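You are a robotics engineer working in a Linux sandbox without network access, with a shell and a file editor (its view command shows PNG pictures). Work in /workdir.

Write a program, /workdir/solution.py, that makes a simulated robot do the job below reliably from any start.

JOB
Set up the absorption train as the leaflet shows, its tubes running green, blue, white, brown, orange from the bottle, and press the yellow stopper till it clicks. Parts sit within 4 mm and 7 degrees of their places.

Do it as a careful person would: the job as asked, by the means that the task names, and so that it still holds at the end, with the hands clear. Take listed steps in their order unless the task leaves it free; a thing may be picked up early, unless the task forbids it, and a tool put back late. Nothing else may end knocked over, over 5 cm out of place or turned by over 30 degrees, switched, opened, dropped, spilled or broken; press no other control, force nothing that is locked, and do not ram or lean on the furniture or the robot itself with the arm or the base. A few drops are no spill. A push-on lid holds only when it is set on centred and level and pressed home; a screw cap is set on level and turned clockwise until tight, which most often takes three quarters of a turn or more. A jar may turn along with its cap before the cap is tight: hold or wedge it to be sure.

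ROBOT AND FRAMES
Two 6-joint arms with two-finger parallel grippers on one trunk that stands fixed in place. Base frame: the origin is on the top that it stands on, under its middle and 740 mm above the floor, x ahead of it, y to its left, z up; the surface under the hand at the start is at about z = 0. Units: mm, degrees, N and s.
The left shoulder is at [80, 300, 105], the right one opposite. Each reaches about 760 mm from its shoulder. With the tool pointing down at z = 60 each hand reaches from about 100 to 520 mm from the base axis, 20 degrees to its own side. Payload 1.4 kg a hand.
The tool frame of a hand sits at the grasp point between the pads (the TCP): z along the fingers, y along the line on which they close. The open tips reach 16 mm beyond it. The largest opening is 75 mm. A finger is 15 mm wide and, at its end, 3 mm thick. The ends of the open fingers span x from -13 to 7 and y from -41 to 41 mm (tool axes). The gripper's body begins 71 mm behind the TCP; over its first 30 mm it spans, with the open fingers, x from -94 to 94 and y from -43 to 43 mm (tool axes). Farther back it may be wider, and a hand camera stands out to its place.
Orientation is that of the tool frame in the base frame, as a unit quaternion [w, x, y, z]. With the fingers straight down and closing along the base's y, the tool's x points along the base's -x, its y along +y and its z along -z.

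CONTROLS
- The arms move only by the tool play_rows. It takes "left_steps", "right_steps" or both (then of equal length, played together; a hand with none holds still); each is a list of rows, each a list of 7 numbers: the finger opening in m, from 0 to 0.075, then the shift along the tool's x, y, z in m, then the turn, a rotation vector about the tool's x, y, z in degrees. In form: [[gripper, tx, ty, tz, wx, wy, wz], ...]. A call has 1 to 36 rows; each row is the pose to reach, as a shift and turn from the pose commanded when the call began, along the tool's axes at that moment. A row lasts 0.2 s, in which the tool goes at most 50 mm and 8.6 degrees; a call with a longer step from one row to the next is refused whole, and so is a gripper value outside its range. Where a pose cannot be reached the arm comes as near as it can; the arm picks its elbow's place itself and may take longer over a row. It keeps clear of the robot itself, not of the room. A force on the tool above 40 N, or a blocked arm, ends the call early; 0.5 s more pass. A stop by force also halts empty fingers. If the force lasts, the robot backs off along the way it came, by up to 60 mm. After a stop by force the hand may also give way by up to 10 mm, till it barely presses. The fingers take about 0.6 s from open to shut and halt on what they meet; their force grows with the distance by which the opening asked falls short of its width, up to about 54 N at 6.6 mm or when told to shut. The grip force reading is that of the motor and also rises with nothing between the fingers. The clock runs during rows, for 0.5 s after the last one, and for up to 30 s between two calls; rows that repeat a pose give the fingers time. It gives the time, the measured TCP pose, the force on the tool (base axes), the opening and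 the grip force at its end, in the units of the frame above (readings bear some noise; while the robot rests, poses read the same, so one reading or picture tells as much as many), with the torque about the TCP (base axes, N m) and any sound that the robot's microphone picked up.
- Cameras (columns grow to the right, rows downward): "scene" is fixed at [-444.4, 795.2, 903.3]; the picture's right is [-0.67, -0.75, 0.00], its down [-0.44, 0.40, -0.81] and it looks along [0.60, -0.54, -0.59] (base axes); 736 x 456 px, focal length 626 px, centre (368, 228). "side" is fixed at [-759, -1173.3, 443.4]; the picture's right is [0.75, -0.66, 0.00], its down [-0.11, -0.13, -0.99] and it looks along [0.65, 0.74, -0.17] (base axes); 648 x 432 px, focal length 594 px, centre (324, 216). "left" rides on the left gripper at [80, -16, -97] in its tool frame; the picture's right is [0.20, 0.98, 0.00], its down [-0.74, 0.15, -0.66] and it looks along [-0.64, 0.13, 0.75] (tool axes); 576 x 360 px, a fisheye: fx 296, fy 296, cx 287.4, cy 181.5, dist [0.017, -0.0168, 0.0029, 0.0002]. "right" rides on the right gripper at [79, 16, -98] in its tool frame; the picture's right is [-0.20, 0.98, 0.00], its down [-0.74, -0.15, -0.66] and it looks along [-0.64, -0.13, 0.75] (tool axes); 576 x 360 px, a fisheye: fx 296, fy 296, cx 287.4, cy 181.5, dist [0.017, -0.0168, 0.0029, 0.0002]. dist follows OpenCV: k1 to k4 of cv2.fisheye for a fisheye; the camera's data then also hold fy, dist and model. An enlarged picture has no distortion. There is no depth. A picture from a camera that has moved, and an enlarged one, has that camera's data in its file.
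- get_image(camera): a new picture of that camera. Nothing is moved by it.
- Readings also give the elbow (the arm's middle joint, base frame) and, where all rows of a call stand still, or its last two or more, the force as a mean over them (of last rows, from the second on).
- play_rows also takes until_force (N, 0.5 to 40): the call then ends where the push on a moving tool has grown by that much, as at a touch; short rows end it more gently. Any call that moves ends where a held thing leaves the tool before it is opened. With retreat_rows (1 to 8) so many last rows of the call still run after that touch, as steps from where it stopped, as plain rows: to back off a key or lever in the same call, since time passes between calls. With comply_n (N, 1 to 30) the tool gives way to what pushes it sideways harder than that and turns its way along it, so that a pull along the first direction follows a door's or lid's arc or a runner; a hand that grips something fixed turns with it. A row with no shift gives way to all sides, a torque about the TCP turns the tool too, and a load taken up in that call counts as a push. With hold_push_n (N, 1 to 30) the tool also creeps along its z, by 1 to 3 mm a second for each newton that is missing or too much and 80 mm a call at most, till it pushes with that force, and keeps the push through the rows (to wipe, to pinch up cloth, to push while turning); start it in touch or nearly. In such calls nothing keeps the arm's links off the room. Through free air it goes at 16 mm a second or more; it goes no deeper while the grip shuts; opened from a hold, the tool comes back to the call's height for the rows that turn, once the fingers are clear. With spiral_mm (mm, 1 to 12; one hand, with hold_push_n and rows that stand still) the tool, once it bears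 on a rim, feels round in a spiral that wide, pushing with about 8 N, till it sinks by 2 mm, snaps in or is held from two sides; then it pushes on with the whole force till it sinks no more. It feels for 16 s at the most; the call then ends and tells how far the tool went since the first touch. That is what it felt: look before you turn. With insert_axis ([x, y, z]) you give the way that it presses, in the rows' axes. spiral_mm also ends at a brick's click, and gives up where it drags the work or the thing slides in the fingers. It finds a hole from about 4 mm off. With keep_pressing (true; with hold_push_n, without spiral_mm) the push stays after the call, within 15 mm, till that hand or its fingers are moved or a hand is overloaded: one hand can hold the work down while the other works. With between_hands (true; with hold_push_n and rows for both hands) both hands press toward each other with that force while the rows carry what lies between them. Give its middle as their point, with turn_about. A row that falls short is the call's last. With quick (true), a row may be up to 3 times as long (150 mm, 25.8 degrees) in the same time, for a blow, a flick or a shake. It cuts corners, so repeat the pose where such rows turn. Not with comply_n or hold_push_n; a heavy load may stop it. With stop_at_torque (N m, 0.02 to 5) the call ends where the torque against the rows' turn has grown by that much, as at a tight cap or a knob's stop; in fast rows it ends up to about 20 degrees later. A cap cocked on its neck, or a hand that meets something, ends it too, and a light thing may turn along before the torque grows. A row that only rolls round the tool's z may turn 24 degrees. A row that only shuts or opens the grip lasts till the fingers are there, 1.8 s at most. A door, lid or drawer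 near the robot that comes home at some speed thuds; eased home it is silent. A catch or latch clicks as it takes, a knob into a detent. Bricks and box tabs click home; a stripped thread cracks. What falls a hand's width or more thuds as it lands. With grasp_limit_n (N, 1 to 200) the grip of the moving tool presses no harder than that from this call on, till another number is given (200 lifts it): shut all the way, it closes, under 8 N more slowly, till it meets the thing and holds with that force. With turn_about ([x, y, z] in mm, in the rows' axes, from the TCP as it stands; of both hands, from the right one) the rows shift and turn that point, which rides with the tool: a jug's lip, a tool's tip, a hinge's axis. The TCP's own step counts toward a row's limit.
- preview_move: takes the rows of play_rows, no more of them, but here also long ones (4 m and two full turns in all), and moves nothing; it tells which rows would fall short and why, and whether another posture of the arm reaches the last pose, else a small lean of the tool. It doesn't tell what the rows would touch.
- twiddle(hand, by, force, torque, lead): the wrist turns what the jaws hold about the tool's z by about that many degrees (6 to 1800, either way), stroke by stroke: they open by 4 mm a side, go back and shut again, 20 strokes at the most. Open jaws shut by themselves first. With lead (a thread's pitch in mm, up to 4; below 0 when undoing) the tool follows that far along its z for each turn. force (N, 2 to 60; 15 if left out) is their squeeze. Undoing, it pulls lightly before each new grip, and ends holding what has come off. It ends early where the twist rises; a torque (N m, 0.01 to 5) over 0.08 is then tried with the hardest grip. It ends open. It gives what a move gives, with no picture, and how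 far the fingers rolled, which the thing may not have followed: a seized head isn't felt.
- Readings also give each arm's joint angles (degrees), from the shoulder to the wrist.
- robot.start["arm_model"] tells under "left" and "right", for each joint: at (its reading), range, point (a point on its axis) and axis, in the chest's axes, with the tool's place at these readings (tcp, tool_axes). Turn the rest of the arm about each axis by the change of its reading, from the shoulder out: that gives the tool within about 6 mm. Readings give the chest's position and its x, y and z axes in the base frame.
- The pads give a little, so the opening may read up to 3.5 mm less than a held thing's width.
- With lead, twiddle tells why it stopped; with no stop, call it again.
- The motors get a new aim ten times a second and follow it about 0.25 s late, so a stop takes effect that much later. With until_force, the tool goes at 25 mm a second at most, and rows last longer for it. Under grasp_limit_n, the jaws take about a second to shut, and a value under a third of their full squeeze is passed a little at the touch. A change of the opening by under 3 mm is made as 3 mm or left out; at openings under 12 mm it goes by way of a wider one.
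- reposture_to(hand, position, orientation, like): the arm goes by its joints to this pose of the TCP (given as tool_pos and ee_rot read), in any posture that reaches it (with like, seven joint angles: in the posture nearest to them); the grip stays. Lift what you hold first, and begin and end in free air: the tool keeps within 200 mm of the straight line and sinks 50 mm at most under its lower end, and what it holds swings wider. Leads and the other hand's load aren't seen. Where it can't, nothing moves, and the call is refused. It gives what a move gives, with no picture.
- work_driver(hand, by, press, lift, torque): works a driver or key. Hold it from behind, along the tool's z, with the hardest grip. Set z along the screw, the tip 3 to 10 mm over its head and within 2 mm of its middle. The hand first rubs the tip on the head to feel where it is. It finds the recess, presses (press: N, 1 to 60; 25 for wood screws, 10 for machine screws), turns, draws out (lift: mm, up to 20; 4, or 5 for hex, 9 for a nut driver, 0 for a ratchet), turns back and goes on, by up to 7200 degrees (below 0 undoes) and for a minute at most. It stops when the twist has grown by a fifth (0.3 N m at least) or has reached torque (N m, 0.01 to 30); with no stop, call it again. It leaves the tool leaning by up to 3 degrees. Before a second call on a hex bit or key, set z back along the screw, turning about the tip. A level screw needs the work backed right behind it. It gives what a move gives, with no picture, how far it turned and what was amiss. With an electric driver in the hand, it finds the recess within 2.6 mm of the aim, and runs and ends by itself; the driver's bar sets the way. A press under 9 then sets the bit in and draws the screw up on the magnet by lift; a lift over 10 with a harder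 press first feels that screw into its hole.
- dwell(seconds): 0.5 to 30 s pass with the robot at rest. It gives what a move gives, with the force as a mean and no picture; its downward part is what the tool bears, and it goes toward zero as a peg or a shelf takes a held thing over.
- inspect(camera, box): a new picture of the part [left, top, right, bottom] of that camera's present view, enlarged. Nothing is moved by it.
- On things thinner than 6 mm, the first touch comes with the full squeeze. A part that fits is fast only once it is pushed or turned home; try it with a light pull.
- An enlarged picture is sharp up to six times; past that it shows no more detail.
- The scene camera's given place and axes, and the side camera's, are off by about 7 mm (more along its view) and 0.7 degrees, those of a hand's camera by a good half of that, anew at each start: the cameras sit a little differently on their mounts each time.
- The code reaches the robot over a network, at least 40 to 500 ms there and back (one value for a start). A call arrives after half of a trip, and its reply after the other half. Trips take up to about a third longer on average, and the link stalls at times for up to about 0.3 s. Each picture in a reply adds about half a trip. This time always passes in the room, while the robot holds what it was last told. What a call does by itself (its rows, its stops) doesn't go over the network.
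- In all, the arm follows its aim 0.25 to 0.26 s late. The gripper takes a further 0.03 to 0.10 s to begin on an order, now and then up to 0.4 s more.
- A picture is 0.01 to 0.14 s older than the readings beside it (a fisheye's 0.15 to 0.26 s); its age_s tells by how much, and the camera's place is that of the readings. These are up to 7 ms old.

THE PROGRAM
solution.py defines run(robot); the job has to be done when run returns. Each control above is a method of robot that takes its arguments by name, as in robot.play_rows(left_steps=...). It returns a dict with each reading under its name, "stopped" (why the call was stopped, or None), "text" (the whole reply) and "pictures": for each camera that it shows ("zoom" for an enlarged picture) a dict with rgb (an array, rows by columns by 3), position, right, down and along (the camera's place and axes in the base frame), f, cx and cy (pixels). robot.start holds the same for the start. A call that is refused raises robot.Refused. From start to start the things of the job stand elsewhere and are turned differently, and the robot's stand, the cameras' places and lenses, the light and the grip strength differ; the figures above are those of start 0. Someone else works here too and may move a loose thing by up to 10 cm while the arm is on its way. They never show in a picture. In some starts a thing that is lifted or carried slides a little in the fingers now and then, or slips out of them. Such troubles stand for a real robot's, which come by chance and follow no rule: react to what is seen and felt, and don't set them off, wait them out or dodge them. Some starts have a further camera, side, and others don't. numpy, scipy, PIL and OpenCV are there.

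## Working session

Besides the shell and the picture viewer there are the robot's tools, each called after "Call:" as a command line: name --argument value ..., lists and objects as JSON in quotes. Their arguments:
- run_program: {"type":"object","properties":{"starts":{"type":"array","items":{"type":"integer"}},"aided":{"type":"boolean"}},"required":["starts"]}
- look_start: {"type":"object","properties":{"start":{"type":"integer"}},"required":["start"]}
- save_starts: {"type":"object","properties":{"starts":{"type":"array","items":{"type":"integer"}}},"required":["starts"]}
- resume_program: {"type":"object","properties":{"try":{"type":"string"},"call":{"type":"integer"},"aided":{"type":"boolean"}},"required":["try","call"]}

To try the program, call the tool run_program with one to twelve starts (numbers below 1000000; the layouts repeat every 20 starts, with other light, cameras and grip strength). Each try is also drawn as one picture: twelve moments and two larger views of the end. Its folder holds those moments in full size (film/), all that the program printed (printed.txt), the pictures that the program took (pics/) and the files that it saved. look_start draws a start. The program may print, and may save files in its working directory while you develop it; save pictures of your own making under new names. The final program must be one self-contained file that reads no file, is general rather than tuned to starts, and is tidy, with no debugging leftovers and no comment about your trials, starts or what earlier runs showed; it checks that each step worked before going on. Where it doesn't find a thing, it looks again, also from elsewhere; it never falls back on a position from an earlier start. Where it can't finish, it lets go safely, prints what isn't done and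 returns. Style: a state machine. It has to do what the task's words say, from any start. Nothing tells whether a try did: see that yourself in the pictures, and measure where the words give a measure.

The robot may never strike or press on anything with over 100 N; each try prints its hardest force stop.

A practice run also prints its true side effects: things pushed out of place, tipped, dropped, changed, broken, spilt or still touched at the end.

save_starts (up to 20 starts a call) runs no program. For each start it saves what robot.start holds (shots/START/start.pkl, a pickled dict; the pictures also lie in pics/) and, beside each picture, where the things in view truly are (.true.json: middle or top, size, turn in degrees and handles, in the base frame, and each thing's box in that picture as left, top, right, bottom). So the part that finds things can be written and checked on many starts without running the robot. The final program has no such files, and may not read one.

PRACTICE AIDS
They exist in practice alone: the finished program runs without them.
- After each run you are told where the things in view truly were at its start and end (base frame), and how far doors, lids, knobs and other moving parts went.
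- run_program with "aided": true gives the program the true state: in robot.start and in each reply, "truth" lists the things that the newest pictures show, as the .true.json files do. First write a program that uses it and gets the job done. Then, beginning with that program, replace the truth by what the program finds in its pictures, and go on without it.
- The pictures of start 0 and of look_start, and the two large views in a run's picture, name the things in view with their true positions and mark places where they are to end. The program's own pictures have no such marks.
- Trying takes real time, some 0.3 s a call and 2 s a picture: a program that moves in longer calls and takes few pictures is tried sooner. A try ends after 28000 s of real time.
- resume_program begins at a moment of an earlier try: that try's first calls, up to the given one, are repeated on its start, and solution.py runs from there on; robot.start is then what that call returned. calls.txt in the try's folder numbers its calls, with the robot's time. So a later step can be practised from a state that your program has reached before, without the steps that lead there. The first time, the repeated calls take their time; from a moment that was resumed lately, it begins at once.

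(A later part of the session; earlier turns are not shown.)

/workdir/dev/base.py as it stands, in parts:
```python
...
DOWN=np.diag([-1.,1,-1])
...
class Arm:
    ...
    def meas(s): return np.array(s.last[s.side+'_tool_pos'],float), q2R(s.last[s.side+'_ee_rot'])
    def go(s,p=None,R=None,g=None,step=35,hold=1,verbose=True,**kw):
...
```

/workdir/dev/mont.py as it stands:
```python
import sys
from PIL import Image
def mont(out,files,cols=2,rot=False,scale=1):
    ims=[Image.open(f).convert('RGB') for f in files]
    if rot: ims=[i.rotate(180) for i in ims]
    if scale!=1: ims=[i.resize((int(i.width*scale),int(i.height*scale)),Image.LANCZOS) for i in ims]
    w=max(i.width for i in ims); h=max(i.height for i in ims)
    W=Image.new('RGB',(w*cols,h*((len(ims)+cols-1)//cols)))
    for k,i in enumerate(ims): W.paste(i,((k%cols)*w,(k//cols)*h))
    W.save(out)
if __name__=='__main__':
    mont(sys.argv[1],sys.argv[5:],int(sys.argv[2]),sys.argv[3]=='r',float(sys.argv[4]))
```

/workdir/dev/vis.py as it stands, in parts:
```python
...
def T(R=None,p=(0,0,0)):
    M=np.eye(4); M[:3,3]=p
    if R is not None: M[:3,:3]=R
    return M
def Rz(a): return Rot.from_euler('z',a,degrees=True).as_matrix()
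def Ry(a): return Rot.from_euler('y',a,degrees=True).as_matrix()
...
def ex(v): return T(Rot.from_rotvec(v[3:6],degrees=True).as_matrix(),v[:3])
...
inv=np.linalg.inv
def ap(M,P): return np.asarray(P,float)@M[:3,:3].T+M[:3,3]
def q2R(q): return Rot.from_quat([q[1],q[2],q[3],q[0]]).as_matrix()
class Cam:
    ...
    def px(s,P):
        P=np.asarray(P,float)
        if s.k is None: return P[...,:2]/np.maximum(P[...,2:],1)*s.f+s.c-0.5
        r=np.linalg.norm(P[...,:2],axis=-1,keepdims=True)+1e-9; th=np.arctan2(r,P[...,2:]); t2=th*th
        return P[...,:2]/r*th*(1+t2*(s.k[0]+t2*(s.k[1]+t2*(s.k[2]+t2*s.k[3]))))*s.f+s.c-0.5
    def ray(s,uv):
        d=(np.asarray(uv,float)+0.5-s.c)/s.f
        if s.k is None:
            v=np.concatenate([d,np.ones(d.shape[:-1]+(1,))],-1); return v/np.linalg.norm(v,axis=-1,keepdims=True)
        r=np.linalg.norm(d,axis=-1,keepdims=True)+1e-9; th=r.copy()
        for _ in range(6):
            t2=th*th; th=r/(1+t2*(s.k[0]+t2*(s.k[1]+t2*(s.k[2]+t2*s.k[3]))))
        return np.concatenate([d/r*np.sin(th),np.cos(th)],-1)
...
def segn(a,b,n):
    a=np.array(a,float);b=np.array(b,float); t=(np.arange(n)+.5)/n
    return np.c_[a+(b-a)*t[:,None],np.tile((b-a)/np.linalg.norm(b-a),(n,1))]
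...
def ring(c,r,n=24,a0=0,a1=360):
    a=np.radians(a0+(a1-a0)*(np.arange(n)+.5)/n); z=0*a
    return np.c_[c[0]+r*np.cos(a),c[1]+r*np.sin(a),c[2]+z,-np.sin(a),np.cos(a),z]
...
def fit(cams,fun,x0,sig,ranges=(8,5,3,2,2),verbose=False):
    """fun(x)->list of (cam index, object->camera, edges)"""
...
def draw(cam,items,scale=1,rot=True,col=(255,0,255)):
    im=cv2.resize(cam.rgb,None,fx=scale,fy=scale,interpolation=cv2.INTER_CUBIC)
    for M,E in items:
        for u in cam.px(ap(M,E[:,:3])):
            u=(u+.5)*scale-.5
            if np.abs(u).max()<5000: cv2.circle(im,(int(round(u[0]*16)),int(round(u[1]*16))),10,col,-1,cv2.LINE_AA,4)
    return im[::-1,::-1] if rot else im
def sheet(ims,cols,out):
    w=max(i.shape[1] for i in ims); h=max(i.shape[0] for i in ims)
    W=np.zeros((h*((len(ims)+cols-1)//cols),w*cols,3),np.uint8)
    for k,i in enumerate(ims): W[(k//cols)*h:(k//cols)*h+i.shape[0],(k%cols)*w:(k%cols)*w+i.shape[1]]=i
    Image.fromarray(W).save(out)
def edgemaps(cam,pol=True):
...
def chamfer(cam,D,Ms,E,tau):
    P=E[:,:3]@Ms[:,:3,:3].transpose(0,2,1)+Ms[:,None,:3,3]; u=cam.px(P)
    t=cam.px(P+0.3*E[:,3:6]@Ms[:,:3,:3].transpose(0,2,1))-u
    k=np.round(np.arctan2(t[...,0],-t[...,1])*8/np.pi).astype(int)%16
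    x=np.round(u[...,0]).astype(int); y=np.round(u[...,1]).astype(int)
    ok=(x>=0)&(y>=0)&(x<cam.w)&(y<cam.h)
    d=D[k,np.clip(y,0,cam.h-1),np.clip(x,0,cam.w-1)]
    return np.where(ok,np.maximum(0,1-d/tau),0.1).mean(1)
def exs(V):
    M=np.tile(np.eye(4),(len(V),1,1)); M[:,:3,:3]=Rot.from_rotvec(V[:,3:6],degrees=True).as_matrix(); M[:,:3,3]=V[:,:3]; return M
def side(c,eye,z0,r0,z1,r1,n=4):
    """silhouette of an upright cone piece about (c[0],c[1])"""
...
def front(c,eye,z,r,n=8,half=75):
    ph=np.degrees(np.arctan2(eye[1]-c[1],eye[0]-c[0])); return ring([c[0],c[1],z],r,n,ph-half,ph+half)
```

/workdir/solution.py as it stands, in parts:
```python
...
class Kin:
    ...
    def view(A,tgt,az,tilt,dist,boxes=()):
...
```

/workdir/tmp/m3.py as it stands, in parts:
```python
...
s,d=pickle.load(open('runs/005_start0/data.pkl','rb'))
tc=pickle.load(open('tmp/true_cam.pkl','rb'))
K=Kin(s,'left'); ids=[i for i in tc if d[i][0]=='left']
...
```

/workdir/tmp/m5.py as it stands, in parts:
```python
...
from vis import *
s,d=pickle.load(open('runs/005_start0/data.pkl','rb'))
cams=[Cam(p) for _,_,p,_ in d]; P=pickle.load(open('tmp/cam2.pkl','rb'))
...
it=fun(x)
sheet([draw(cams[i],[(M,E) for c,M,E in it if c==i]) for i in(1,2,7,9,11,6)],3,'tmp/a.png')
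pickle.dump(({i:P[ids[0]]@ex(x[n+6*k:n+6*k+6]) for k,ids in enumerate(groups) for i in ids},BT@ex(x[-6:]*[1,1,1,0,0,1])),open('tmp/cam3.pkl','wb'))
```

```bash
cd /workdir
cat > tmp/m6.py <<'EOF'
import sys,time; sys.path.insert(0,'dev')
from vis import *
s,d=pickle.load(open('runs/005_start0/data.pkl','rb'))
cams=[Cam(p) for _,_,p,_ in d]
TR=T(Rz(-90),(355,-260,0))
# tray frame: u=-y, v=+x
pk={31:{'st':(438,327),'gd':(375,142),'fu':(146,157),'3a':(109,428),'3b':(233,388)},
33:{'st':(371,188),'gd':(325,37),'fu':(128,40),'3a':(101,259),'3b':(202,235),'2a':(100,375),'2b':(220,341),'1a':(104,538),'1b':(247,502),'4a':(363,305),'4b':(465,282),'5a':(419,445),'5b':(540,414)},
37:{'fu':(480,136),'3b':(381,359),'3a':(330,295),'2b':(252,428),'2a':(213,332),'1b':(103,494),'1a':(95,385)}}
B={'3':(-58,35),'2':(-58,-25),'1':(-58,-85),'4':(58,-25),'5':(58,-85)}
def pt(k,zc): return {'st':(58,35,36),'gd':(50,95,93),'fu':(-50,95,109)}.get(k) or (B[k[0]][0]+(25 if k[1]=='b' else -25),B[k[0]][1],zc)
def f(x):
    r=[cams[i].px(ap(inv(cams[i].T@ex(x[1+6*k:7+6*k]))@TR,pt(n,x[0])))-(575-np.array(p)) for k,i in enumerate(pk) for n,p in pk[i].items()]
    return np.r_[np.ravel(r),x[1:]/20]
o=least_squares(f,np.r_[25,np.zeros(18)]); print(o.x,np.abs(o.fun).max())
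P={i:cams[i].T@ex(o.x[1+6*k:7+6*k]) for k,i in enumerate(pk)}
def f2(i,j): return cams[i].T@inv(cams[j].T)@P[j]
P[35]=f2(35,37); P[39]=f2(39,31)
names='rc z0 z1 rs zs ls cr cz'.split(); g0=[9.5,17,25,6,49.5,13,10.4,17]
ids=[31,33,37]
def fun(x):
    g=dict(zip(names,x)); out=[]; n=len(names)
    for k,i in enumerate(ids):
        M=inv(P[i]@ex(x[n+6*k:n+6*k+6]))@TR; eye=inv(M)[:3,3]; E=[]
        for u,v in B.values():
            for sg in(-25,25):
                c=np.array([u+sg,v]); E+=[ring([*c,g['z1']],g['rc'],12,*(np.degrees(np.arctan2(eye[1]-v,eye[0]-c[0]))+np.array([80,280]))),side(c,eye,g['z0'],g['rc'],g['z1'],g['rc'],3),front(c,eye,g['z0'],g['rc']),side(c,eye,5,g['cr'],g['cz']-2,g['cr'],3),front(c,eye,4,g['cr'])]
            S=T(Ry(90),(u,v,g['zs'])); e2=ap(inv(S),eye); Es=np.vstack([side(np.zeros(2),e2,-g['ls'],g['rs'],g['ls'],g['rs'],8)]+[front(np.zeros(2),e2,z,g['rs']) for z in(-g['ls'],g['ls'])])
            E.append(np.c_[ap(S,Es[:,:3]),Es[:,3:]@S[:3,:3].T])
        E+=[ring([58,35,36],6.5),ring([50,95,93],3.5,8),ring([-50,95,109],10.4),ring([-50,95,109],8.25)]
        out.append((i,M,np.vstack(E)))
    return out
x=fit(cams,fun,np.r_[g0,np.zeros(18)],[2]*8+[5]*18,(6,5,4,4,3,3,2,2),True); n=len(names)
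print(dict(zip(names,x.round(2).tolist())),x[n:])
it=fun(x); ims=[draw(cams[c],[(M,E)]) for c,M,E in it]
for k,i in enumerate(ids): P[i]=P[i]@ex(x[n+6*k:n+6*k+6])
def rectify(i,c,lim,res=5.4):
    C=inv(TR)@P[i]; dv=np.array([c[0],c[1],0])-C[:3,3]; ax=np.array([dv[1],-dv[0],0]); ax/=np.linalg.norm(ax)
    a=np.arange(-lim[0],lim[0],1/res); z=np.arange(lim[2],lim[1],-1/res); A,Z=np.meshgrid(a,z)
    Pw=A[...,None]*ax+Z[...,None]*np.array([0,0,1.])+[c[0],c[1],0]
    im=cv2.remap(cams[i].rgb,cams[i].px(ap(inv(C),Pw)).astype(np.float32),None,cv2.INTER_CUBIC)
    for zz in range(int(np.ceil(lim[1]/10))*10,lim[2],10): y=int((lim[2]-zz)*res); cv2.line(im,(0,y),(12,y),(255,0,0),1); cv2.putText(im,str(zz),(14,y+4),0,0.4,(255,0,0),1)
    return im
ims.append(np.hstack([rectify(37,(-50,95),(22,10,116)),rectify(31,(50,95),(15,10,116)),rectify(31,(58,35),(15,10,116))]))
sheet(ims,2,'tmp/a.png')
EOF
python3 tmp/m6.py
```

```text
[ 26.15  13.39   2.29  -8.05   2.63  -4.41   0.86   4.62   3.8   -7.18   2.67  -2.68   1.34  -5.75  -4.04 -10.55   0.84   1.4    3.96] 7.314836104087021
inl 0.8634920634920635 rms 0.15169835923625216
{'rc': 9.48, 'z0': 17.09, 'z1': 25.98, 'rs': 6.5, 'zs': 48.99, 'ls': 14.99, 'cr': 10.95, 'cz': 17.0} [-11.04  -2.39   2.2   -0.52   2.21   0.72  -2.35  -3.93   0.36  -0.75   0.37   0.21   9.21  -1.23   0.94  -0.04  -2.28  -0.1 ]
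```

View /workdir/tmp/a.png

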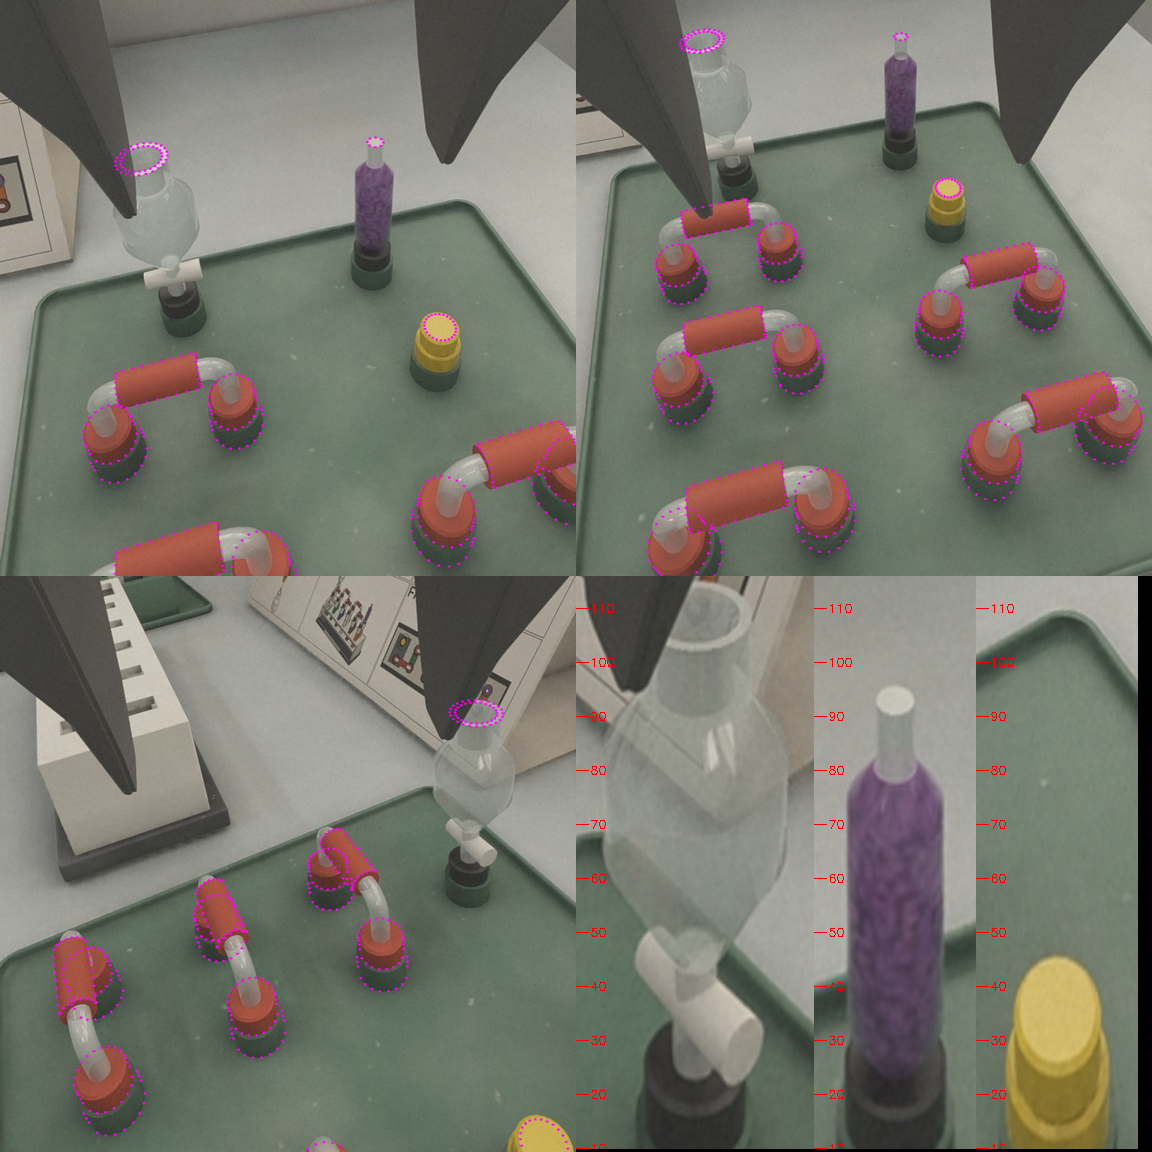

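```bash
cd /workdir
cat dev/base.py dev/kin.py > solution.py; cat >> solution.py <<'EOF'
def run(robot):
    L=Arm(robot,'left'); R=Arm(robot,'right')
    data=[]
    def snap(A,boxes=(),full=True):
        rd={k:v for k,v in A.last.items() if k not in('pictures','truth')}
        if full:
            r=robot.get_image(camera=A.side)
            data.append((A.side,rd,r['pictures'][A.side],None))
        for b in boxes:
            r=robot.inspect(camera=A.side,box=b)
            data.append((A.side,rd,r['pictures']['zoom'],b))
    L.go([400,296,200],Ry(-25)@DOWN)
    R.go([400,-296,200],Ry(-25)@DOWN)
    L.go([230,130,170],Rz(-60)@Ry(-10)@DOWN)
    for g in (75,50,25,0):
        L.go(g=g,hold=4); snap(L,[[168,60,408,300]])
    L.go(g=75,hold=3)
    R.go([330,-100,220],Rz(90)@Ry(-45)@DOWN)
    for az,g in((0,75),(-90,75),(-45,75),(0,20),(-90,20)):
        L.go([300,70,190],Rz(az)@Ry(-20)@DOWN,g=g,hold=3)
        R.last=L.last
        snap(R,[[148,20,428,300]],False)
    L.go([300,130,220],Rz(-20)@Ry(-35)@DOWN)
    print('fine steps')
    p0=L.p.copy()
    for ax in range(3):
        for s in (1,2,3,4,5,4,3,2,1,0):
            p=p0.copy(); p[ax]+=s; L.go(p,hold=0,verbose=False); print(ax,s,L.meas()[0]-p0,L.last['left_ft_force'])
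    print('iterate')
    for tgt in ([300,100,220],[310,100,200],[290,60,215],[290,60,205]):
        L.go(tgt,hold=0,verbose=False)
        for k in range(4):
            e=L.meas()[0]-tgt; print(k,e,Rot.from_matrix(L.meas()[1]@L.R.T).as_rotvec(degrees=True)); L.go(L.p-e,hold=0,verbose=False)
    pickle.dump((robot.start,data),open('data.pkl','wb'))
EOF
```

```text
(no output)
```

Call:
run_program --starts '[0]'

```text
start 0: the program ran to its end; ended at 107 s after 78 calls; force stops 0; side effects: none; picture: runs/006_start0/film.png
truly, at the start (base frame, mm): absorption rack middle [319.0, 65.0, 41.0], turned -92.0 degrees; two-necked bottle middle [265.0, 389.0, 64.0], turned -88.0 degrees; green absorption tube middle [388.0, 348.0, 63.0], turned -88.0 degrees; blue absorption tube middle [382.0, 486.0, 63.0], turned -88.0 degrees; white absorption tube middle [390.0, 302.0, 63.0], turned -88.0 degrees; brown absorption tube middle [384.0, 440.0, 63.0], turned -88.0 degrees; orange absorption tube middle [386.0, 394.0, 63.0], turned -88.0 degrees; glass bridge middle [270.0, -202.0, 30.0], turned -90.0 degrees; glass bridge middle [270.0, -318.0, 30.0], turned -90.0 degrees; glass bridge middle [330.0, -202.0, 30.0], turned -90.0 degrees; glass bridge middle [330.0, -318.0, 30.0], turned -90.0 degrees; glass bridge middle [390.0, -202.0, 30.0], turned -90.0 degrees; guard tube middle [450.0, -310.0, 49.0], turned -90.0 degrees; dropping funnel middle [450.0, -210.0, 57.0], turned -90.0 degrees; funnel stopper middle [390.0, -318.0, 21.0], turned 90.0 degrees; bridge tray middle [355.0, -260.0, 9.0], turned -90.0 degrees
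truly, at the end (base frame, mm): absorption rack middle [319.0, 65.0, 41.0], turned -92.0 degrees; two-necked bottle middle [265.0, 389.0, 64.0], turned -88.0 degrees; green absorption tube middle [388.0, 348.0, 63.0], turned -88.0 degrees; blue absorption tube middle [382.0, 486.0, 63.0], turned -88.0 degrees; white absorption tube middle [390.0, 302.0, 63.0], turned -88.0 degrees; brown absorption tube middle [384.0, 440.0, 63.0], turned -88.0 degrees; orange absorption tube middle [386.0, 394.0, 63.0], turned -88.0 degrees; glass bridge middle [270.0, -202.0, 30.0], turned -90.0 degrees; glass bridge middle [270.0, -318.0, 30.0], turned -90.0 degrees; glass bridge middle [330.0, -202.0, 30.0], turned -90.0 degrees; glass bridge middle [330.0, -318.0, 30.0], turned -90.0 degrees; glass bridge middle [390.0, -202.0, 30.0], turned -90.0 degrees; guard tube middle [450.0, -310.0, 49.0], turned -90.0 degrees; dropping funnel middle [450.0, -210.0, 57.0], turned -90.0 degrees; funnel stopper middle [390.0, -318.0, 21.0], turned 90.0 degrees; bridge tray middle [355.0, -260.0, 9.0], turned -90.0 degrees
103.9, 43.7] None []
left cmd [300.  70. 190.] err [0.3 0.8 0.9] rot [-0.11 -0.25 -0.04] F [-1.3, 0.2, -1.0] w 74.9 q [41.7, 8.7, 0.0, 79.4, 77.9, 75.3, -46.6] None []
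left cmd [300.  70. 190.] err [-0.2  0.9 -0.4] rot [-0.09  0.07 -0.39] F [1.2, -0.4, 0.5] w 74.9 q [43.5, 5.8, 0.0, 83.5, 70.7, 89.2, -1.7] None []
left cmd [300.  70. 190.] err [-0.2  0.3  0.6] rot [-0.25 -0.04  0.07] F [0.5, -0.8, 1.4] w 19.9 q [45.6, 8.6, 0.0, 79.7, 77.4, 104.0, 43.9] None []
left cmd [300.  70. 190.] err [-0.4  0.6  0.9] rot [-0.19 -0.3   0.14] F [0.9, 0.3, -0.8] w 19.9 q [41.8, 8.6, 0.0, 79.5, 77.9, 75.3, -46.4] None []
left cmd [300. 130. 220.] err [ 0.8 -1.   1.4] rot [-0.16 -0.08 -0.21] F [1.0, 0.1, 0.9] w 19.9 q [39.0, -13.3, 0.0, 98.0, 61.7, 100.5, 15.6] None []
fine steps
0 1 [ 1.2 -0.7  1.4] [0.6, 0.3, -0.5]
0 2 [ 1.8 -0.3  1.3] [-1.3, 0.6, 0.4]
0 3 [2.6 0.  1.3] [-0.1, -0.3, 0.6]
0 4 [2.6 0.  1.3] [-0.7, -0.2, -0.7]
0 5 [3.9 0.6 0.2] [-1.3, 1.1, -0.5]
0 4 [3.7 0.6 0.3] [0.5, -0.1, 0.0]
0 3 [3.6 0.6 0.2] [0.1, 0.1, -0.1]
0 2 [3.5 0.7 0.4] [0.2, 0.4, 1.1]
0 1 [3.1 0.  0.6] [0.3, 0.0, 2.1]
0 0 [ 1.6  0.6 -0.2] [1.0, 0.8, 0.2]
1 1 [1.3 0.6 0.4] [-1.1, 1.3, -3.0]
1 2 [1.3 2.3 0. ] [2.0, -2.1, 3.0]
1 3 [ 0.4  1.8 -0.2] [0.8, 0.2, 0.8]
1 4 [ 0.6  2.5 -0.1] [0.7, 0.0, 1.4]
1 5 [0.5 3.  0.3] [1.0, -0.7, 0.2]
1 4 [1.1 3.7 0. ] [0.4, -1.0, 0.2]
1 3 [0.6 2.8 0.1] [0.0, 1.3, -1.0]
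1 2 [0.2 1.8 0.3] [-1.0, 0.1, -0.3]
1 1 [-0.5  1.3  0.2] [-0.7, 0.1, -1.0]
1 0 [-0.7 -0.1 -0.6] [-0.1, 1.5, -1.5]
2 1 [-0.5  0.4  0.9] [-0.2, -0.5, -0.2]
2 2 [-1.   0.2  2.5] [-0.3, 1.2, -1.6]
2 3 [-0.5  0.4  3.6] [-0.6, 0.4, -0.8]
2 4 [-0.7  0.3  3.9] [-1.0, -0.3, -0.9]
2 5 [-0.7  0.6  5.3] [-0.3, 0.0, -1.4]
2 4 [-0.2  1.   4.5] [0.6, -0.4, -2.0]
2 3 [-0.5 -0.2  4.1] [-0.4, 1.5, 0.6]
2 2 [-0.9  0.2  2.5] [0.3, 0.3, -0.1]
2 1 [-0.5  0.6  0.8] [0.6, -1.4, 1.9]
2 0 [-0.4  0.7 -0.6] [0.8, 0.2, 1.1]
iterate
0 [-1.3  0.8 -0.7] [ 0.08  0.25 -0.03]
1 [ 0.  -0.2  0.9] [-0.05  0.13 -0.08]
2 [ 0.3 -0.4  0.9] [-0.1   0.03  0.03]
3 [ 0.7  0.1 -1. ] [0.03 0.15 0.08]
0 [-2.1 -0.1 -1. ] [0.35 0.09 0.18]
1 [-0.6  1.3 -0.5] [0.35 0.09 0.18]
2 [0.9 0.1 0.8] [ 0.17 -0.1   0.27]
3 [ 0.8 -0.1  0.4] [ 0.33 -0.02  0.19]
0 [-0.3  1.  -0.9] [-0.2  -0.07 -0.1 ]
1 [-0.1  0.   0.3] [-0.18  0.04 -0.11]
2 [-0.1  0.1  0.3] [-0.2  -0.07 -0.1 ]
3 [0.  0.1 0.3] [-0.3  -0.05 -0.14]
0 [-0.7  0.7 -1.3] [ 0.37  0.42 -0.08]
1 [-0.3  0.6 -0.8] [0.34 0.43 0.02]
2 [ 0.2 -0.1  0.8] [ 0.08  0.25 -0.03]
3 [ 0.2 -0.4  0.6] [ 0.12  0.24 -0.14]
```

```bash
cd /workdir; python3 -c "
import pickle
from PIL import Image
s,d=pickle.load(open('runs/006_start0/data.pkl','rb'))
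for i,(side,rd,p,b) in enumerate(d):
    Image.fromarray(p['rgb']).save(f'tmp/d/{i:02d}.png')
"; python3 dev/mont.py tmp/a.png 3 r 1 tmp/d/{01,05,07,08,09,11}.png
```

```text
(no output)
```

View /workdir/tmp/a.png

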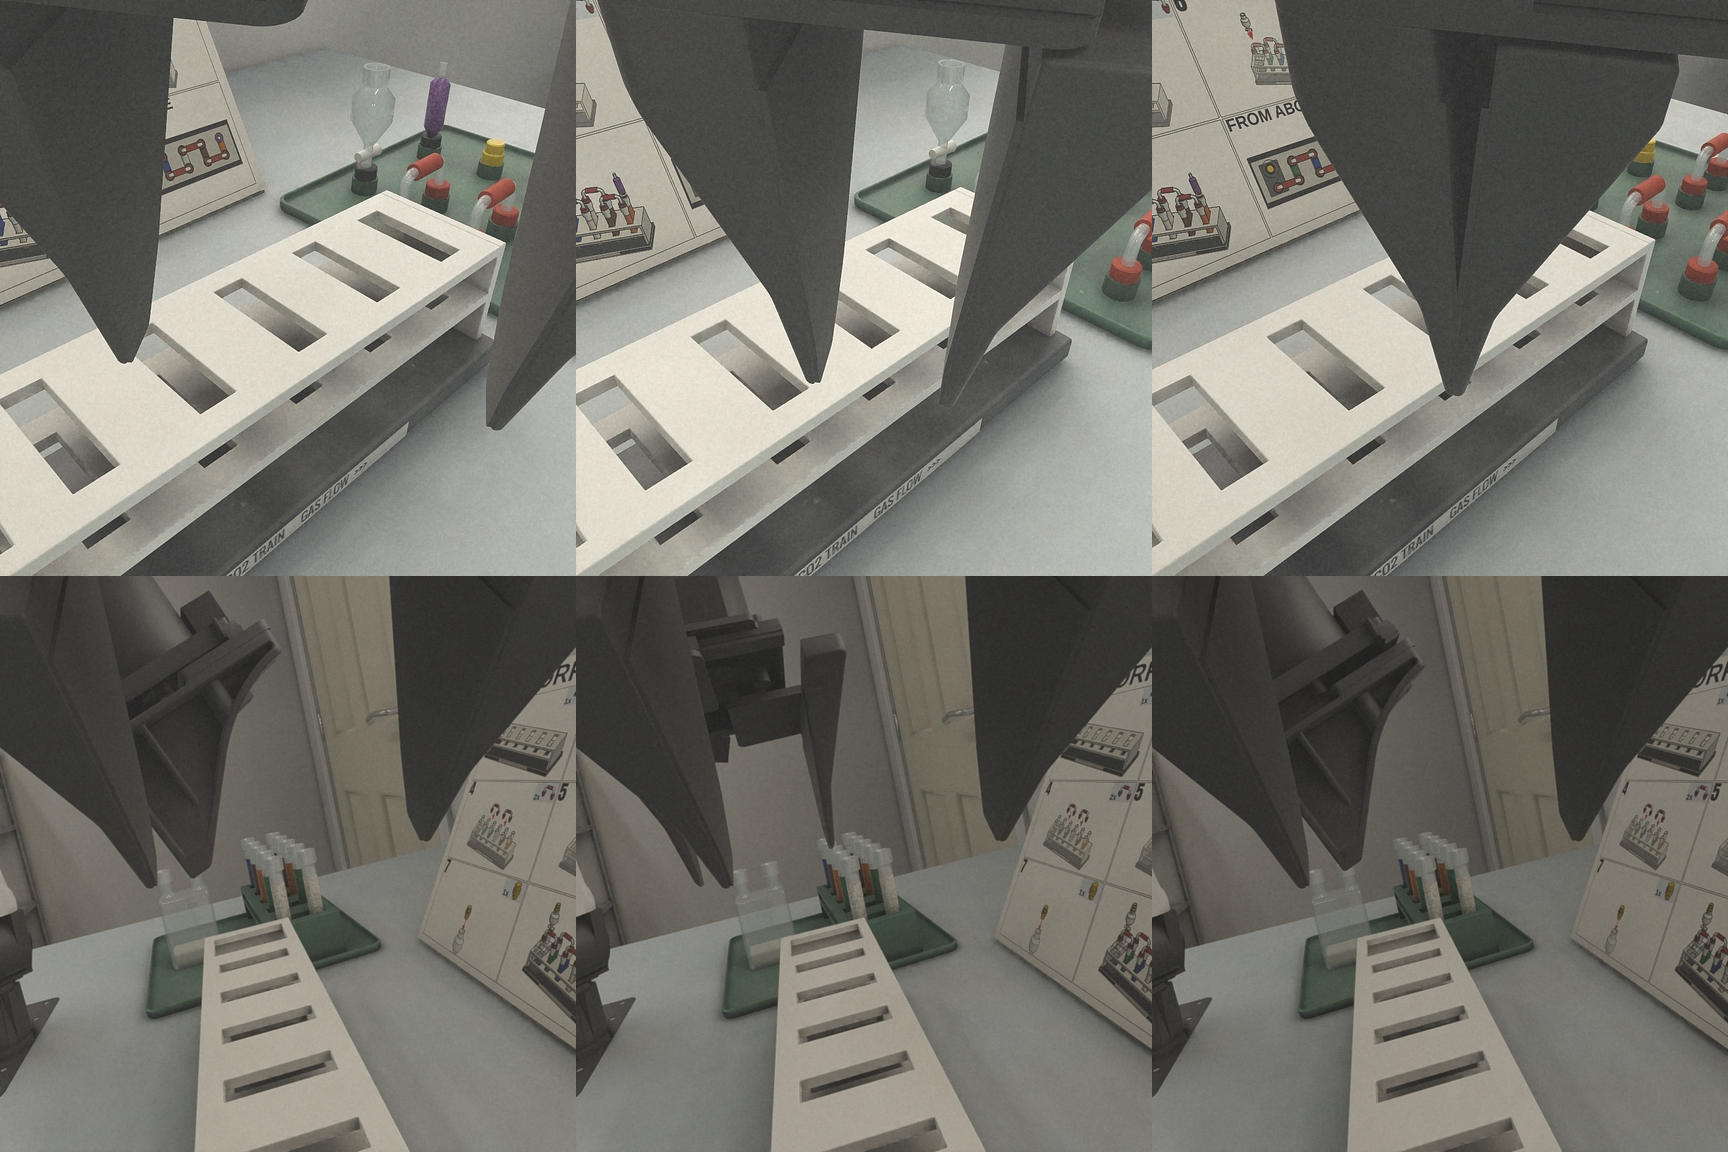

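```bash
cd /workdir; cat > tmp/m7.py <<'EOF'
import sys,time; sys.path.insert(0,'dev')
from vis import *
s,d=pickle.load(open('runs/006_start0/data.pkl','rb'))
def X(side,rd,c): return inv(T(q2R(rd[side+'_ee_rot']),rd[side+'_tool_pos']))@c.T
cams=[Cam(p) for _,_,p,_ in d]; XL=X('left',d[1][1],cams[1])
def tri(*obs):
    A=0;b=0
    for i,uv,dy in obs:
        r=XL[:3,:3]@cams[i].ray(575-np.array(uv,float)); Q=np.eye(3)-np.outer(r,r); A=A+Q; b=b+Q@(XL[:3,3]-[0,dy,0])
    return np.linalg.solve(A,b)
print(tri((1,(126,362),37.45),(5,(239,382),12.5)),tri((1,(493,429),-37.45),(5,(370,404),-12.5)),tri((1,(126,362),38.2),(1,(493,429),-38.2)))
print('kink',tri((5,(198,301),12.5),(7,(264,311),0)),tri((5,(421,331),-12.5),(7,(341,322),0)))
def back(i,uv,y):
    r=XL[:3,:3]@cams[i].ray(575-np.array(uv,float)); return XL[:3,3]+r*(y-XL[1,3])/r[1]
print('far edge',[back(1,uv,37.45) for uv in[(133,361),(150,320),(157,270),(163,180),(173,20)]])
print('far edge',tri((1,(151,318),37.45),(5,(256,340),12.5)))
EOF
python3 tmp/m7.py; python3 - <<'EOF'
import sys; sys.path.insert(0,'/workdir/dev')
from vis import *
ims=[]
for i in range(8):
    s=pickle.load(open(f'/workdir/shots/{i}/start.pkl','rb'))
    for side in('left','right'):
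        ims.append(cv2.resize(s['pictures'][side]['rgb'][100:220,160:420],None,fx=1.5,fy=1.5))
sheet(ims,4,'/workdir/tmp/a.png')
EOF
```

```text
[12.05 -3.98 15.09] [10.79 -6.43 16.95] [12.55 -5.04 14.43]
kink [10.2   2.92 -7.81] [ 17.86 -11.76 -18.88]
far edge [array([ 3.98, 37.45, 27.7 ]), array([-8.06, 37.45, 27.02]), array([-17.23,  37.45,  18.35]), array([-29.96,  37.45,   0.01]), array([-50.08,  37.45, -29.71])]
far edge [-0.95 -4.49 16.79]
```

View /workdir/tmp/a.png

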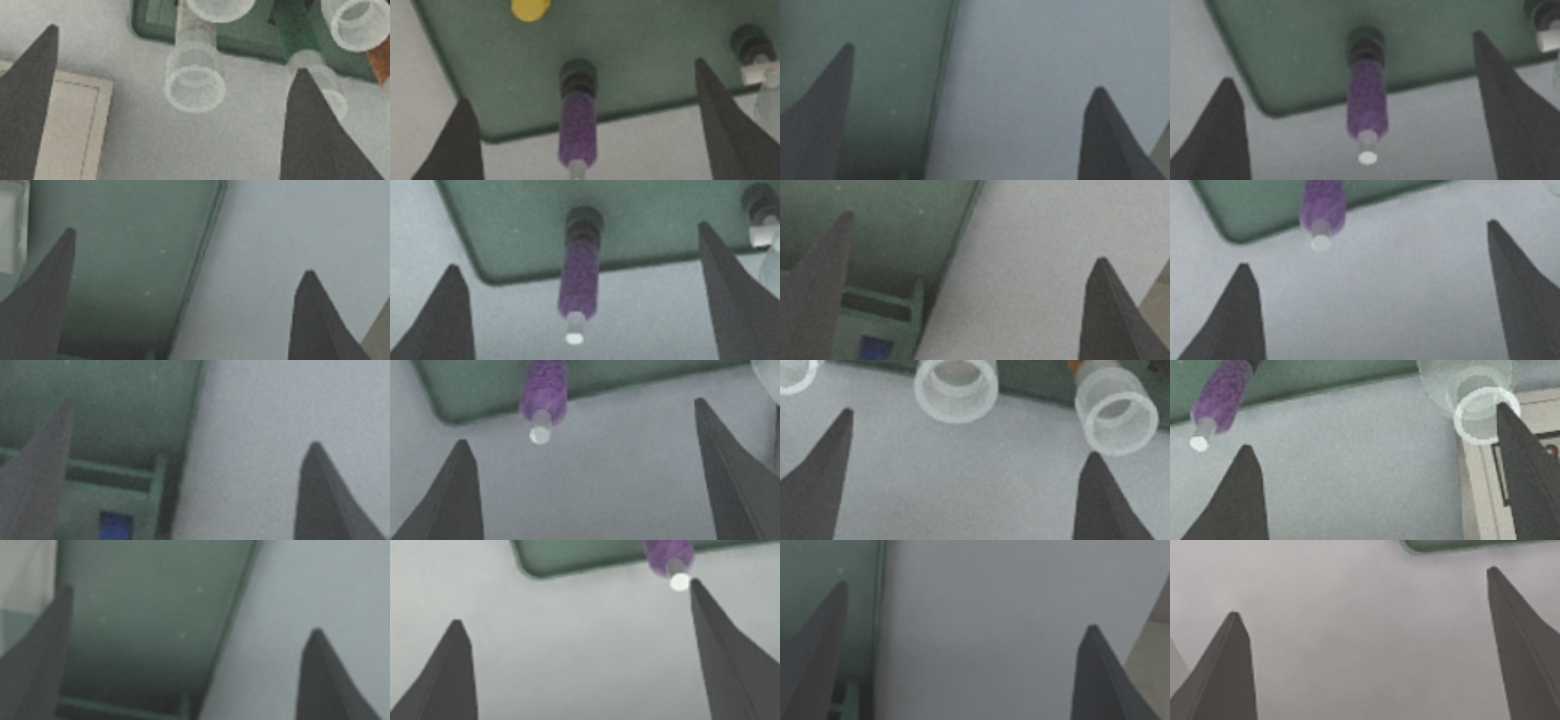

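```bash
cd /workdir; cat > tmp/m8.py <<'EOF'
import sys,time; sys.path.insert(0,'dev')
from vis import *
s,d=pickle.load(open('runs/006_start0/data.pkl','rb'))
def X(side,rd,c): return inv(T(q2R(rd[side+'_ee_rot']),rd[side+'_tool_pos']))@c.T
def fingers(g,w,camy,n=1):
    xa,za,t0,xb,xc,xk,tk,ya,yc=g; out=[]
    for sg in(1,-1):
        V=np.array([(xk,tk,-5),(xa,t0,za),(xa,ya,za),(xb,ya,za),(xc,yc,-15)]); V[:,1]=sg*(V[:,1]+w/2)
        k=(6,1,3,8) if sg*camy<w/2-5 else (6,1)
        E=np.vstack([segn(V[i],V[i+1],k[i]*n) for i in range(len(k))]); E[:,3:]*=sg; out.append(E)
    return np.vstack(out)
g0=np.array([5,15.5,2,-6,-15,11,7,0,0.]); rs=np.random.default_rng(0)
items=[]
for i in range(20):
    st=pickle.load(open(f'shots/{i}/start.pkl','rb'))
    for side in('left','right'):
        c=Cam(st['pictures'][side]); items.append((c,X(side,st,c),74.9,2*i+(side=='right')))
for i in(1,3,5): c=Cam(d[i][2]); items.append((c,X('left',d[i][1],c),d[i][1]['left_width'],0))
for i in(8,9): c=Cam(d[i][2]); items.append((c,X('right',d[i][1],c),74.9,1))
print(np.mean([it[1] for it in items[0:40:2]],0).round(4),np.mean([it[1] for it in items[1:40:2]],0).round(4),np.std([it[1] for it in items[0:40:2]],0).round(4))
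x0=[]
for c,Xc,w,k in items[:40]:
    D=edgemaps(c); E=fingers(g0,w,Xc[1,3]); V=rs.normal(size=(4000,6))*[4,4,4,0,0,0]
    for tau,sh in((5,1),(3,.5),(2,.2)):
        sc=chamfer(c,D,inv(Xc)@exs(V),E,tau); o=np.argsort(-sc)[:30]; b=V[o[0]]; V=np.repeat(V[o],30,0)+rs.normal(size=(900,6))*[sh,sh,sh,0,0,0]
    x0.append(np.r_[-b[:3],0,0,0]); print(round(sc.max(),2),end=' ')
cams=[it[0] for it in items]
def mount(Xc,v): return T(Rot.from_rotvec(v[3:],degrees=True).as_matrix()@Xc[:3,:3],Xc[:3,3]+v[:3])
def fun(x): return [(i,inv(mount(Xc,x[9+6*k:15+6*k])),fingers(x[:9],w,Xc[1,3],2 if i<40 else 6)) for i,(c,Xc,w,k) in enumerate(items)]
x=np.r_[g0,np.ravel(x0)]
for rep in range(2):
    x=fit(cams,fun,x,np.r_[[5]*9,[3,3,3,.1,.1,.1]*40],(4,3,2),True)
    m=x[9:].reshape(-1,6); print(x[:9],m.mean(0),m.std(0),m[0::2].mean(0),m[1::2].mean(0))
print(m[:4])
it=fun(x); sheet([draw(cams[c],[(M,E)]) for c,M,E in (it[40],it[42],it[43])],3,'tmp/a.png')
EOF
time python3 tmp/m8.py
```

```text
[[  0.2   -0.74  -0.64  78.59]
 [  0.98   0.15   0.13 -16.42]
 [  0.    -0.66   0.75 -99.06]
 [  0.     0.     0.     1.  ]] [[ -0.2   -0.74  -0.64  78.65]
 [  0.98  -0.15  -0.13  16.15]
 [  0.    -0.66   0.75 -96.24]
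 [  0.     0.     0.     1.  ]] [[0.   0.   0.   0.58]
 [0.   0.   0.   0.51]
 [0.   0.   0.   0.34]
 [0.   0.   0.   0.  ]]
0.39 0.41 0.34 0.42 0.35 0.4 0.3 0.38 0.35 0.44 0.43 0.36 0.31 0.39 0.35 0.39 0.36 0.38 0.34 0.41 0.37 0.41 0.41 0.38 0.38 0.35 0.37 0.44 0.36 0.38 0.34 0.36 0.35 0.35 0.38 0.38 0.34 0.41 0.4 0.42 inl 0.8697972251867663 rms 0.19075795231141884
[  8.52  15.37   2.88  -3.62 -29.28   8.54   6.49   0.06   0.78] [ 3.51 -0.12  0.78 -0.    0.    0.  ] [3.57 2.42 3.4  0.01 0.01 0.02] [ 2.68  0.25  1.78 -0.    0.    0.01] [ 4.34 -0.49 -0.23 -0.   -0.    0.  ]
inl 0.8789893617021277 rms 0.18763066475037435
[  8.77  15.11   2.77  -3.35 -28.97   8.82   6.32  -0.05   0.71] [ 3.5  -0.12  0.78 -0.    0.    0.01] [3.56 2.44 3.32 0.02 0.01 0.04] [ 2.72  0.31  1.84 -0.    0.    0.01] [ 4.28 -0.54 -0.27 -0.   -0.    0.  ]
[[-2.92  5.22 -1.03  0.01 -0.01  0.2 ]
 [ 9.02  2.07 -2.79  0.05 -0.04 -0.04]
 [ 1.57 -0.72  4.79 -0.02  0.01  0.02]
 [-1.97  2.66  0.02 -0.04 -0.01  0.04]]
real	0m14.955s
user	0m15.777s
sys	0m0.232s
```

View /workdir/tmp/a.png

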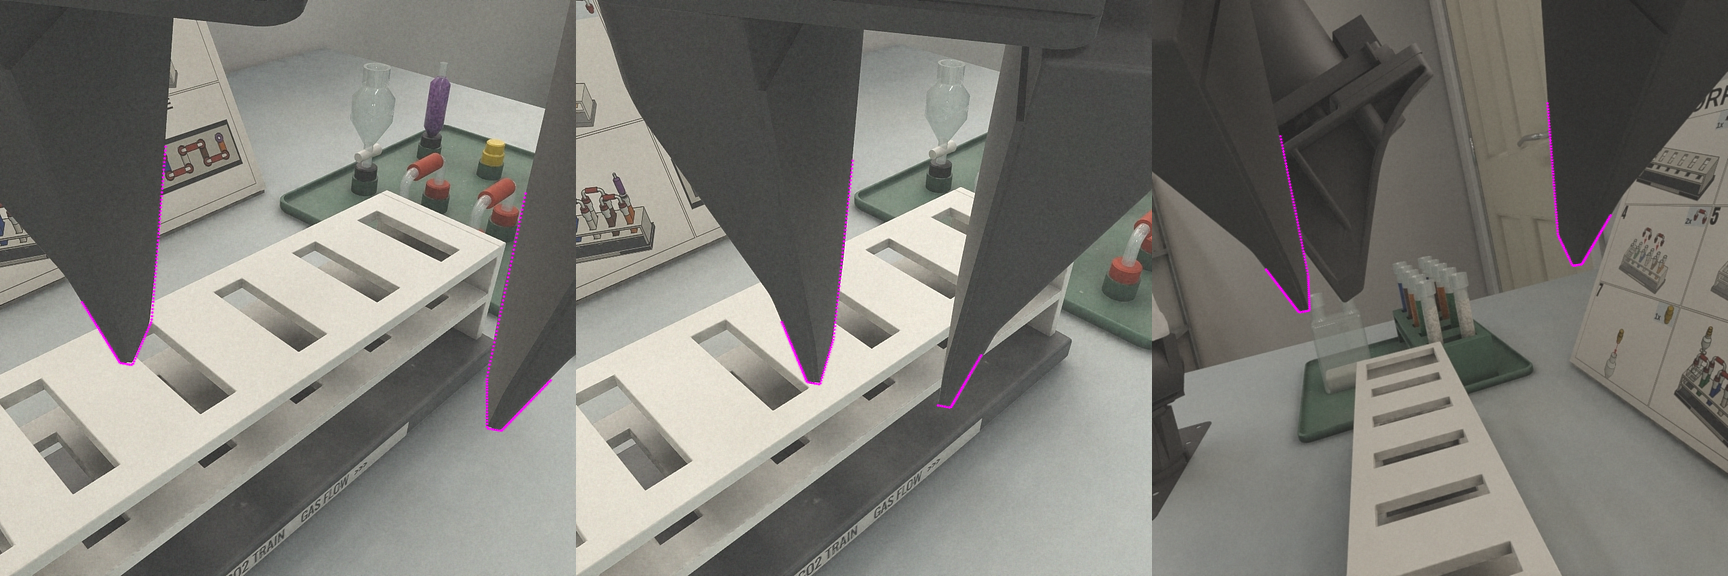

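```bash
cd /workdir
cat > tmp/m9.py <<'EOF'
import sys,time; sys.path.insert(0,'dev')
from vis import *
s,d=pickle.load(open('runs/005_start0/data.pkl','rb'))
cams=[Cam(p) for _,_,p,_ in d]; P,BT=pickle.load(open('tmp/cam3.pkl','rb')); TC=pickle.load(open('tmp/true_cam.pkl','rb'))
for i in list(TC): P[i]=P[i+1]=TC[i]
for i in(1,6,9,11): P[i-1]=P[i]
ST=T(Rz(-88),(386,394,0)); RK=T(Rz(-92),(319,65,0))@T(None,(1.6,0,0))
def back(i,uv,M,ax,val):
    c=cams[i]; C=inv(M)@P[i]; r=c.ray(np.array([c.w-1,c.h-1])-np.array(uv,float))@C[:3,:3].T
    return C[:3,3]+r*((val-C[ax,3])/r[...,ax:ax+1])
def tri(M,*obs):
    A=0;b=0
    for i,uv in obs:
        C=inv(M)@P[i]; r=C[:3,:3]@cams[i].ray(575-np.array(uv,float)); Q=np.eye(3)-np.outer(r,r); A=A+Q; b=b+Q@C[:3,3]
    return np.linalg.solve(A,b)
print('rack side',back(13,[(92,386),(108,391),(108,402),(118,436),(119,445),(110,478),(122,482)],RK,1,-40))
print('bottle rims',tri(BT,(7,(182,228)),(9,(164,218))),tri(BT,(7,(318,94)),(9,(274,208))))
def rectify(i,M,e1,e2,o,lim,res):
    a=np.arange(lim[0],lim[1],1/res); z=np.arange(lim[3],lim[2],-1/res); A,Z=np.meshgrid(a,z)
    Pw=A[...,None]*np.array(e1)+Z[...,None]*np.array(e2)+o
    im=cv2.remap(cams[i].rgb,cams[i].px(ap(inv(P[i])@M,Pw)).astype(np.float32),None,cv2.INTER_CUBIC)
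    st=10 if res>3 else 20
    for zz in range(int(np.ceil(lim[2]/st))*st,lim[3],st): y=int((lim[3]-zz)*res); cv2.line(im,(0,y),(10,y),(255,0,0),1); cv2.putText(im,str(zz),(12,y+4),0,0.35,(255,0,0),1)
    for zz in range(int(np.ceil(lim[0]/st))*st,lim[1],st): y=int((zz-lim[0])*res); cv2.line(im,(y,0),(y,10),(255,0,0),1); cv2.putText(im,str(zz),(y-10,20),0,0.35,(255,0,0),1)
    return im
a=rectify(9,BT,(0,1,0),(0,0,1),(20,0,0),(-40,45,-4,140),4)
b=rectify(9,BT,(0,1,0),(0,0,1),(0,0,0),(-40,45,-4,140),4)
c=rectify(6,BT,(1,0,0),(0,0,1),(0,-31,0),(-30,35,-4,140),4)
e=rectify(8,ST,(1,0,0),(0,1,0),(0,0,8),(-160,160,-220,100),1.8)
f=rectify(5,ST,(1,0,0),(0,1,0),(0,0,8),(-160,160,-220,100),1.8)
g=rectify(14,RK,(1,0,0),(0,0,1),(0,-40,0),(-175,-60,-20,100),4.8)
h=rectify(42,RK,(0,1,0),(0,0,1),(156,0,0),(-70,70,-20,100),4) 
h=rectify(40,RK,(0,1,0),(0,0,1),(156,0,0),(-60,60,-20,100),4.8)
sheet([np.hstack([a,b,c,h[:576]]),np.hstack([e[:576],f[:576],g[:576]])],1,'tmp/a.png')
EOF
python3 tmp/m9.py
```

```text
rack side [[-157.19  -40.     81.46]
 [-151.61  -40.     81.71]
 [-152.37  -40.     74.86]
 [-150.95  -40.     54.12]
 [-151.21  -40.     47.74]
 [-157.92  -40.     17.99]
 [-152.89  -40.     18.36]]
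bottle rims [ -1.62 -17.72 123.35] [ -0.11  20.05 123.8 ]
```

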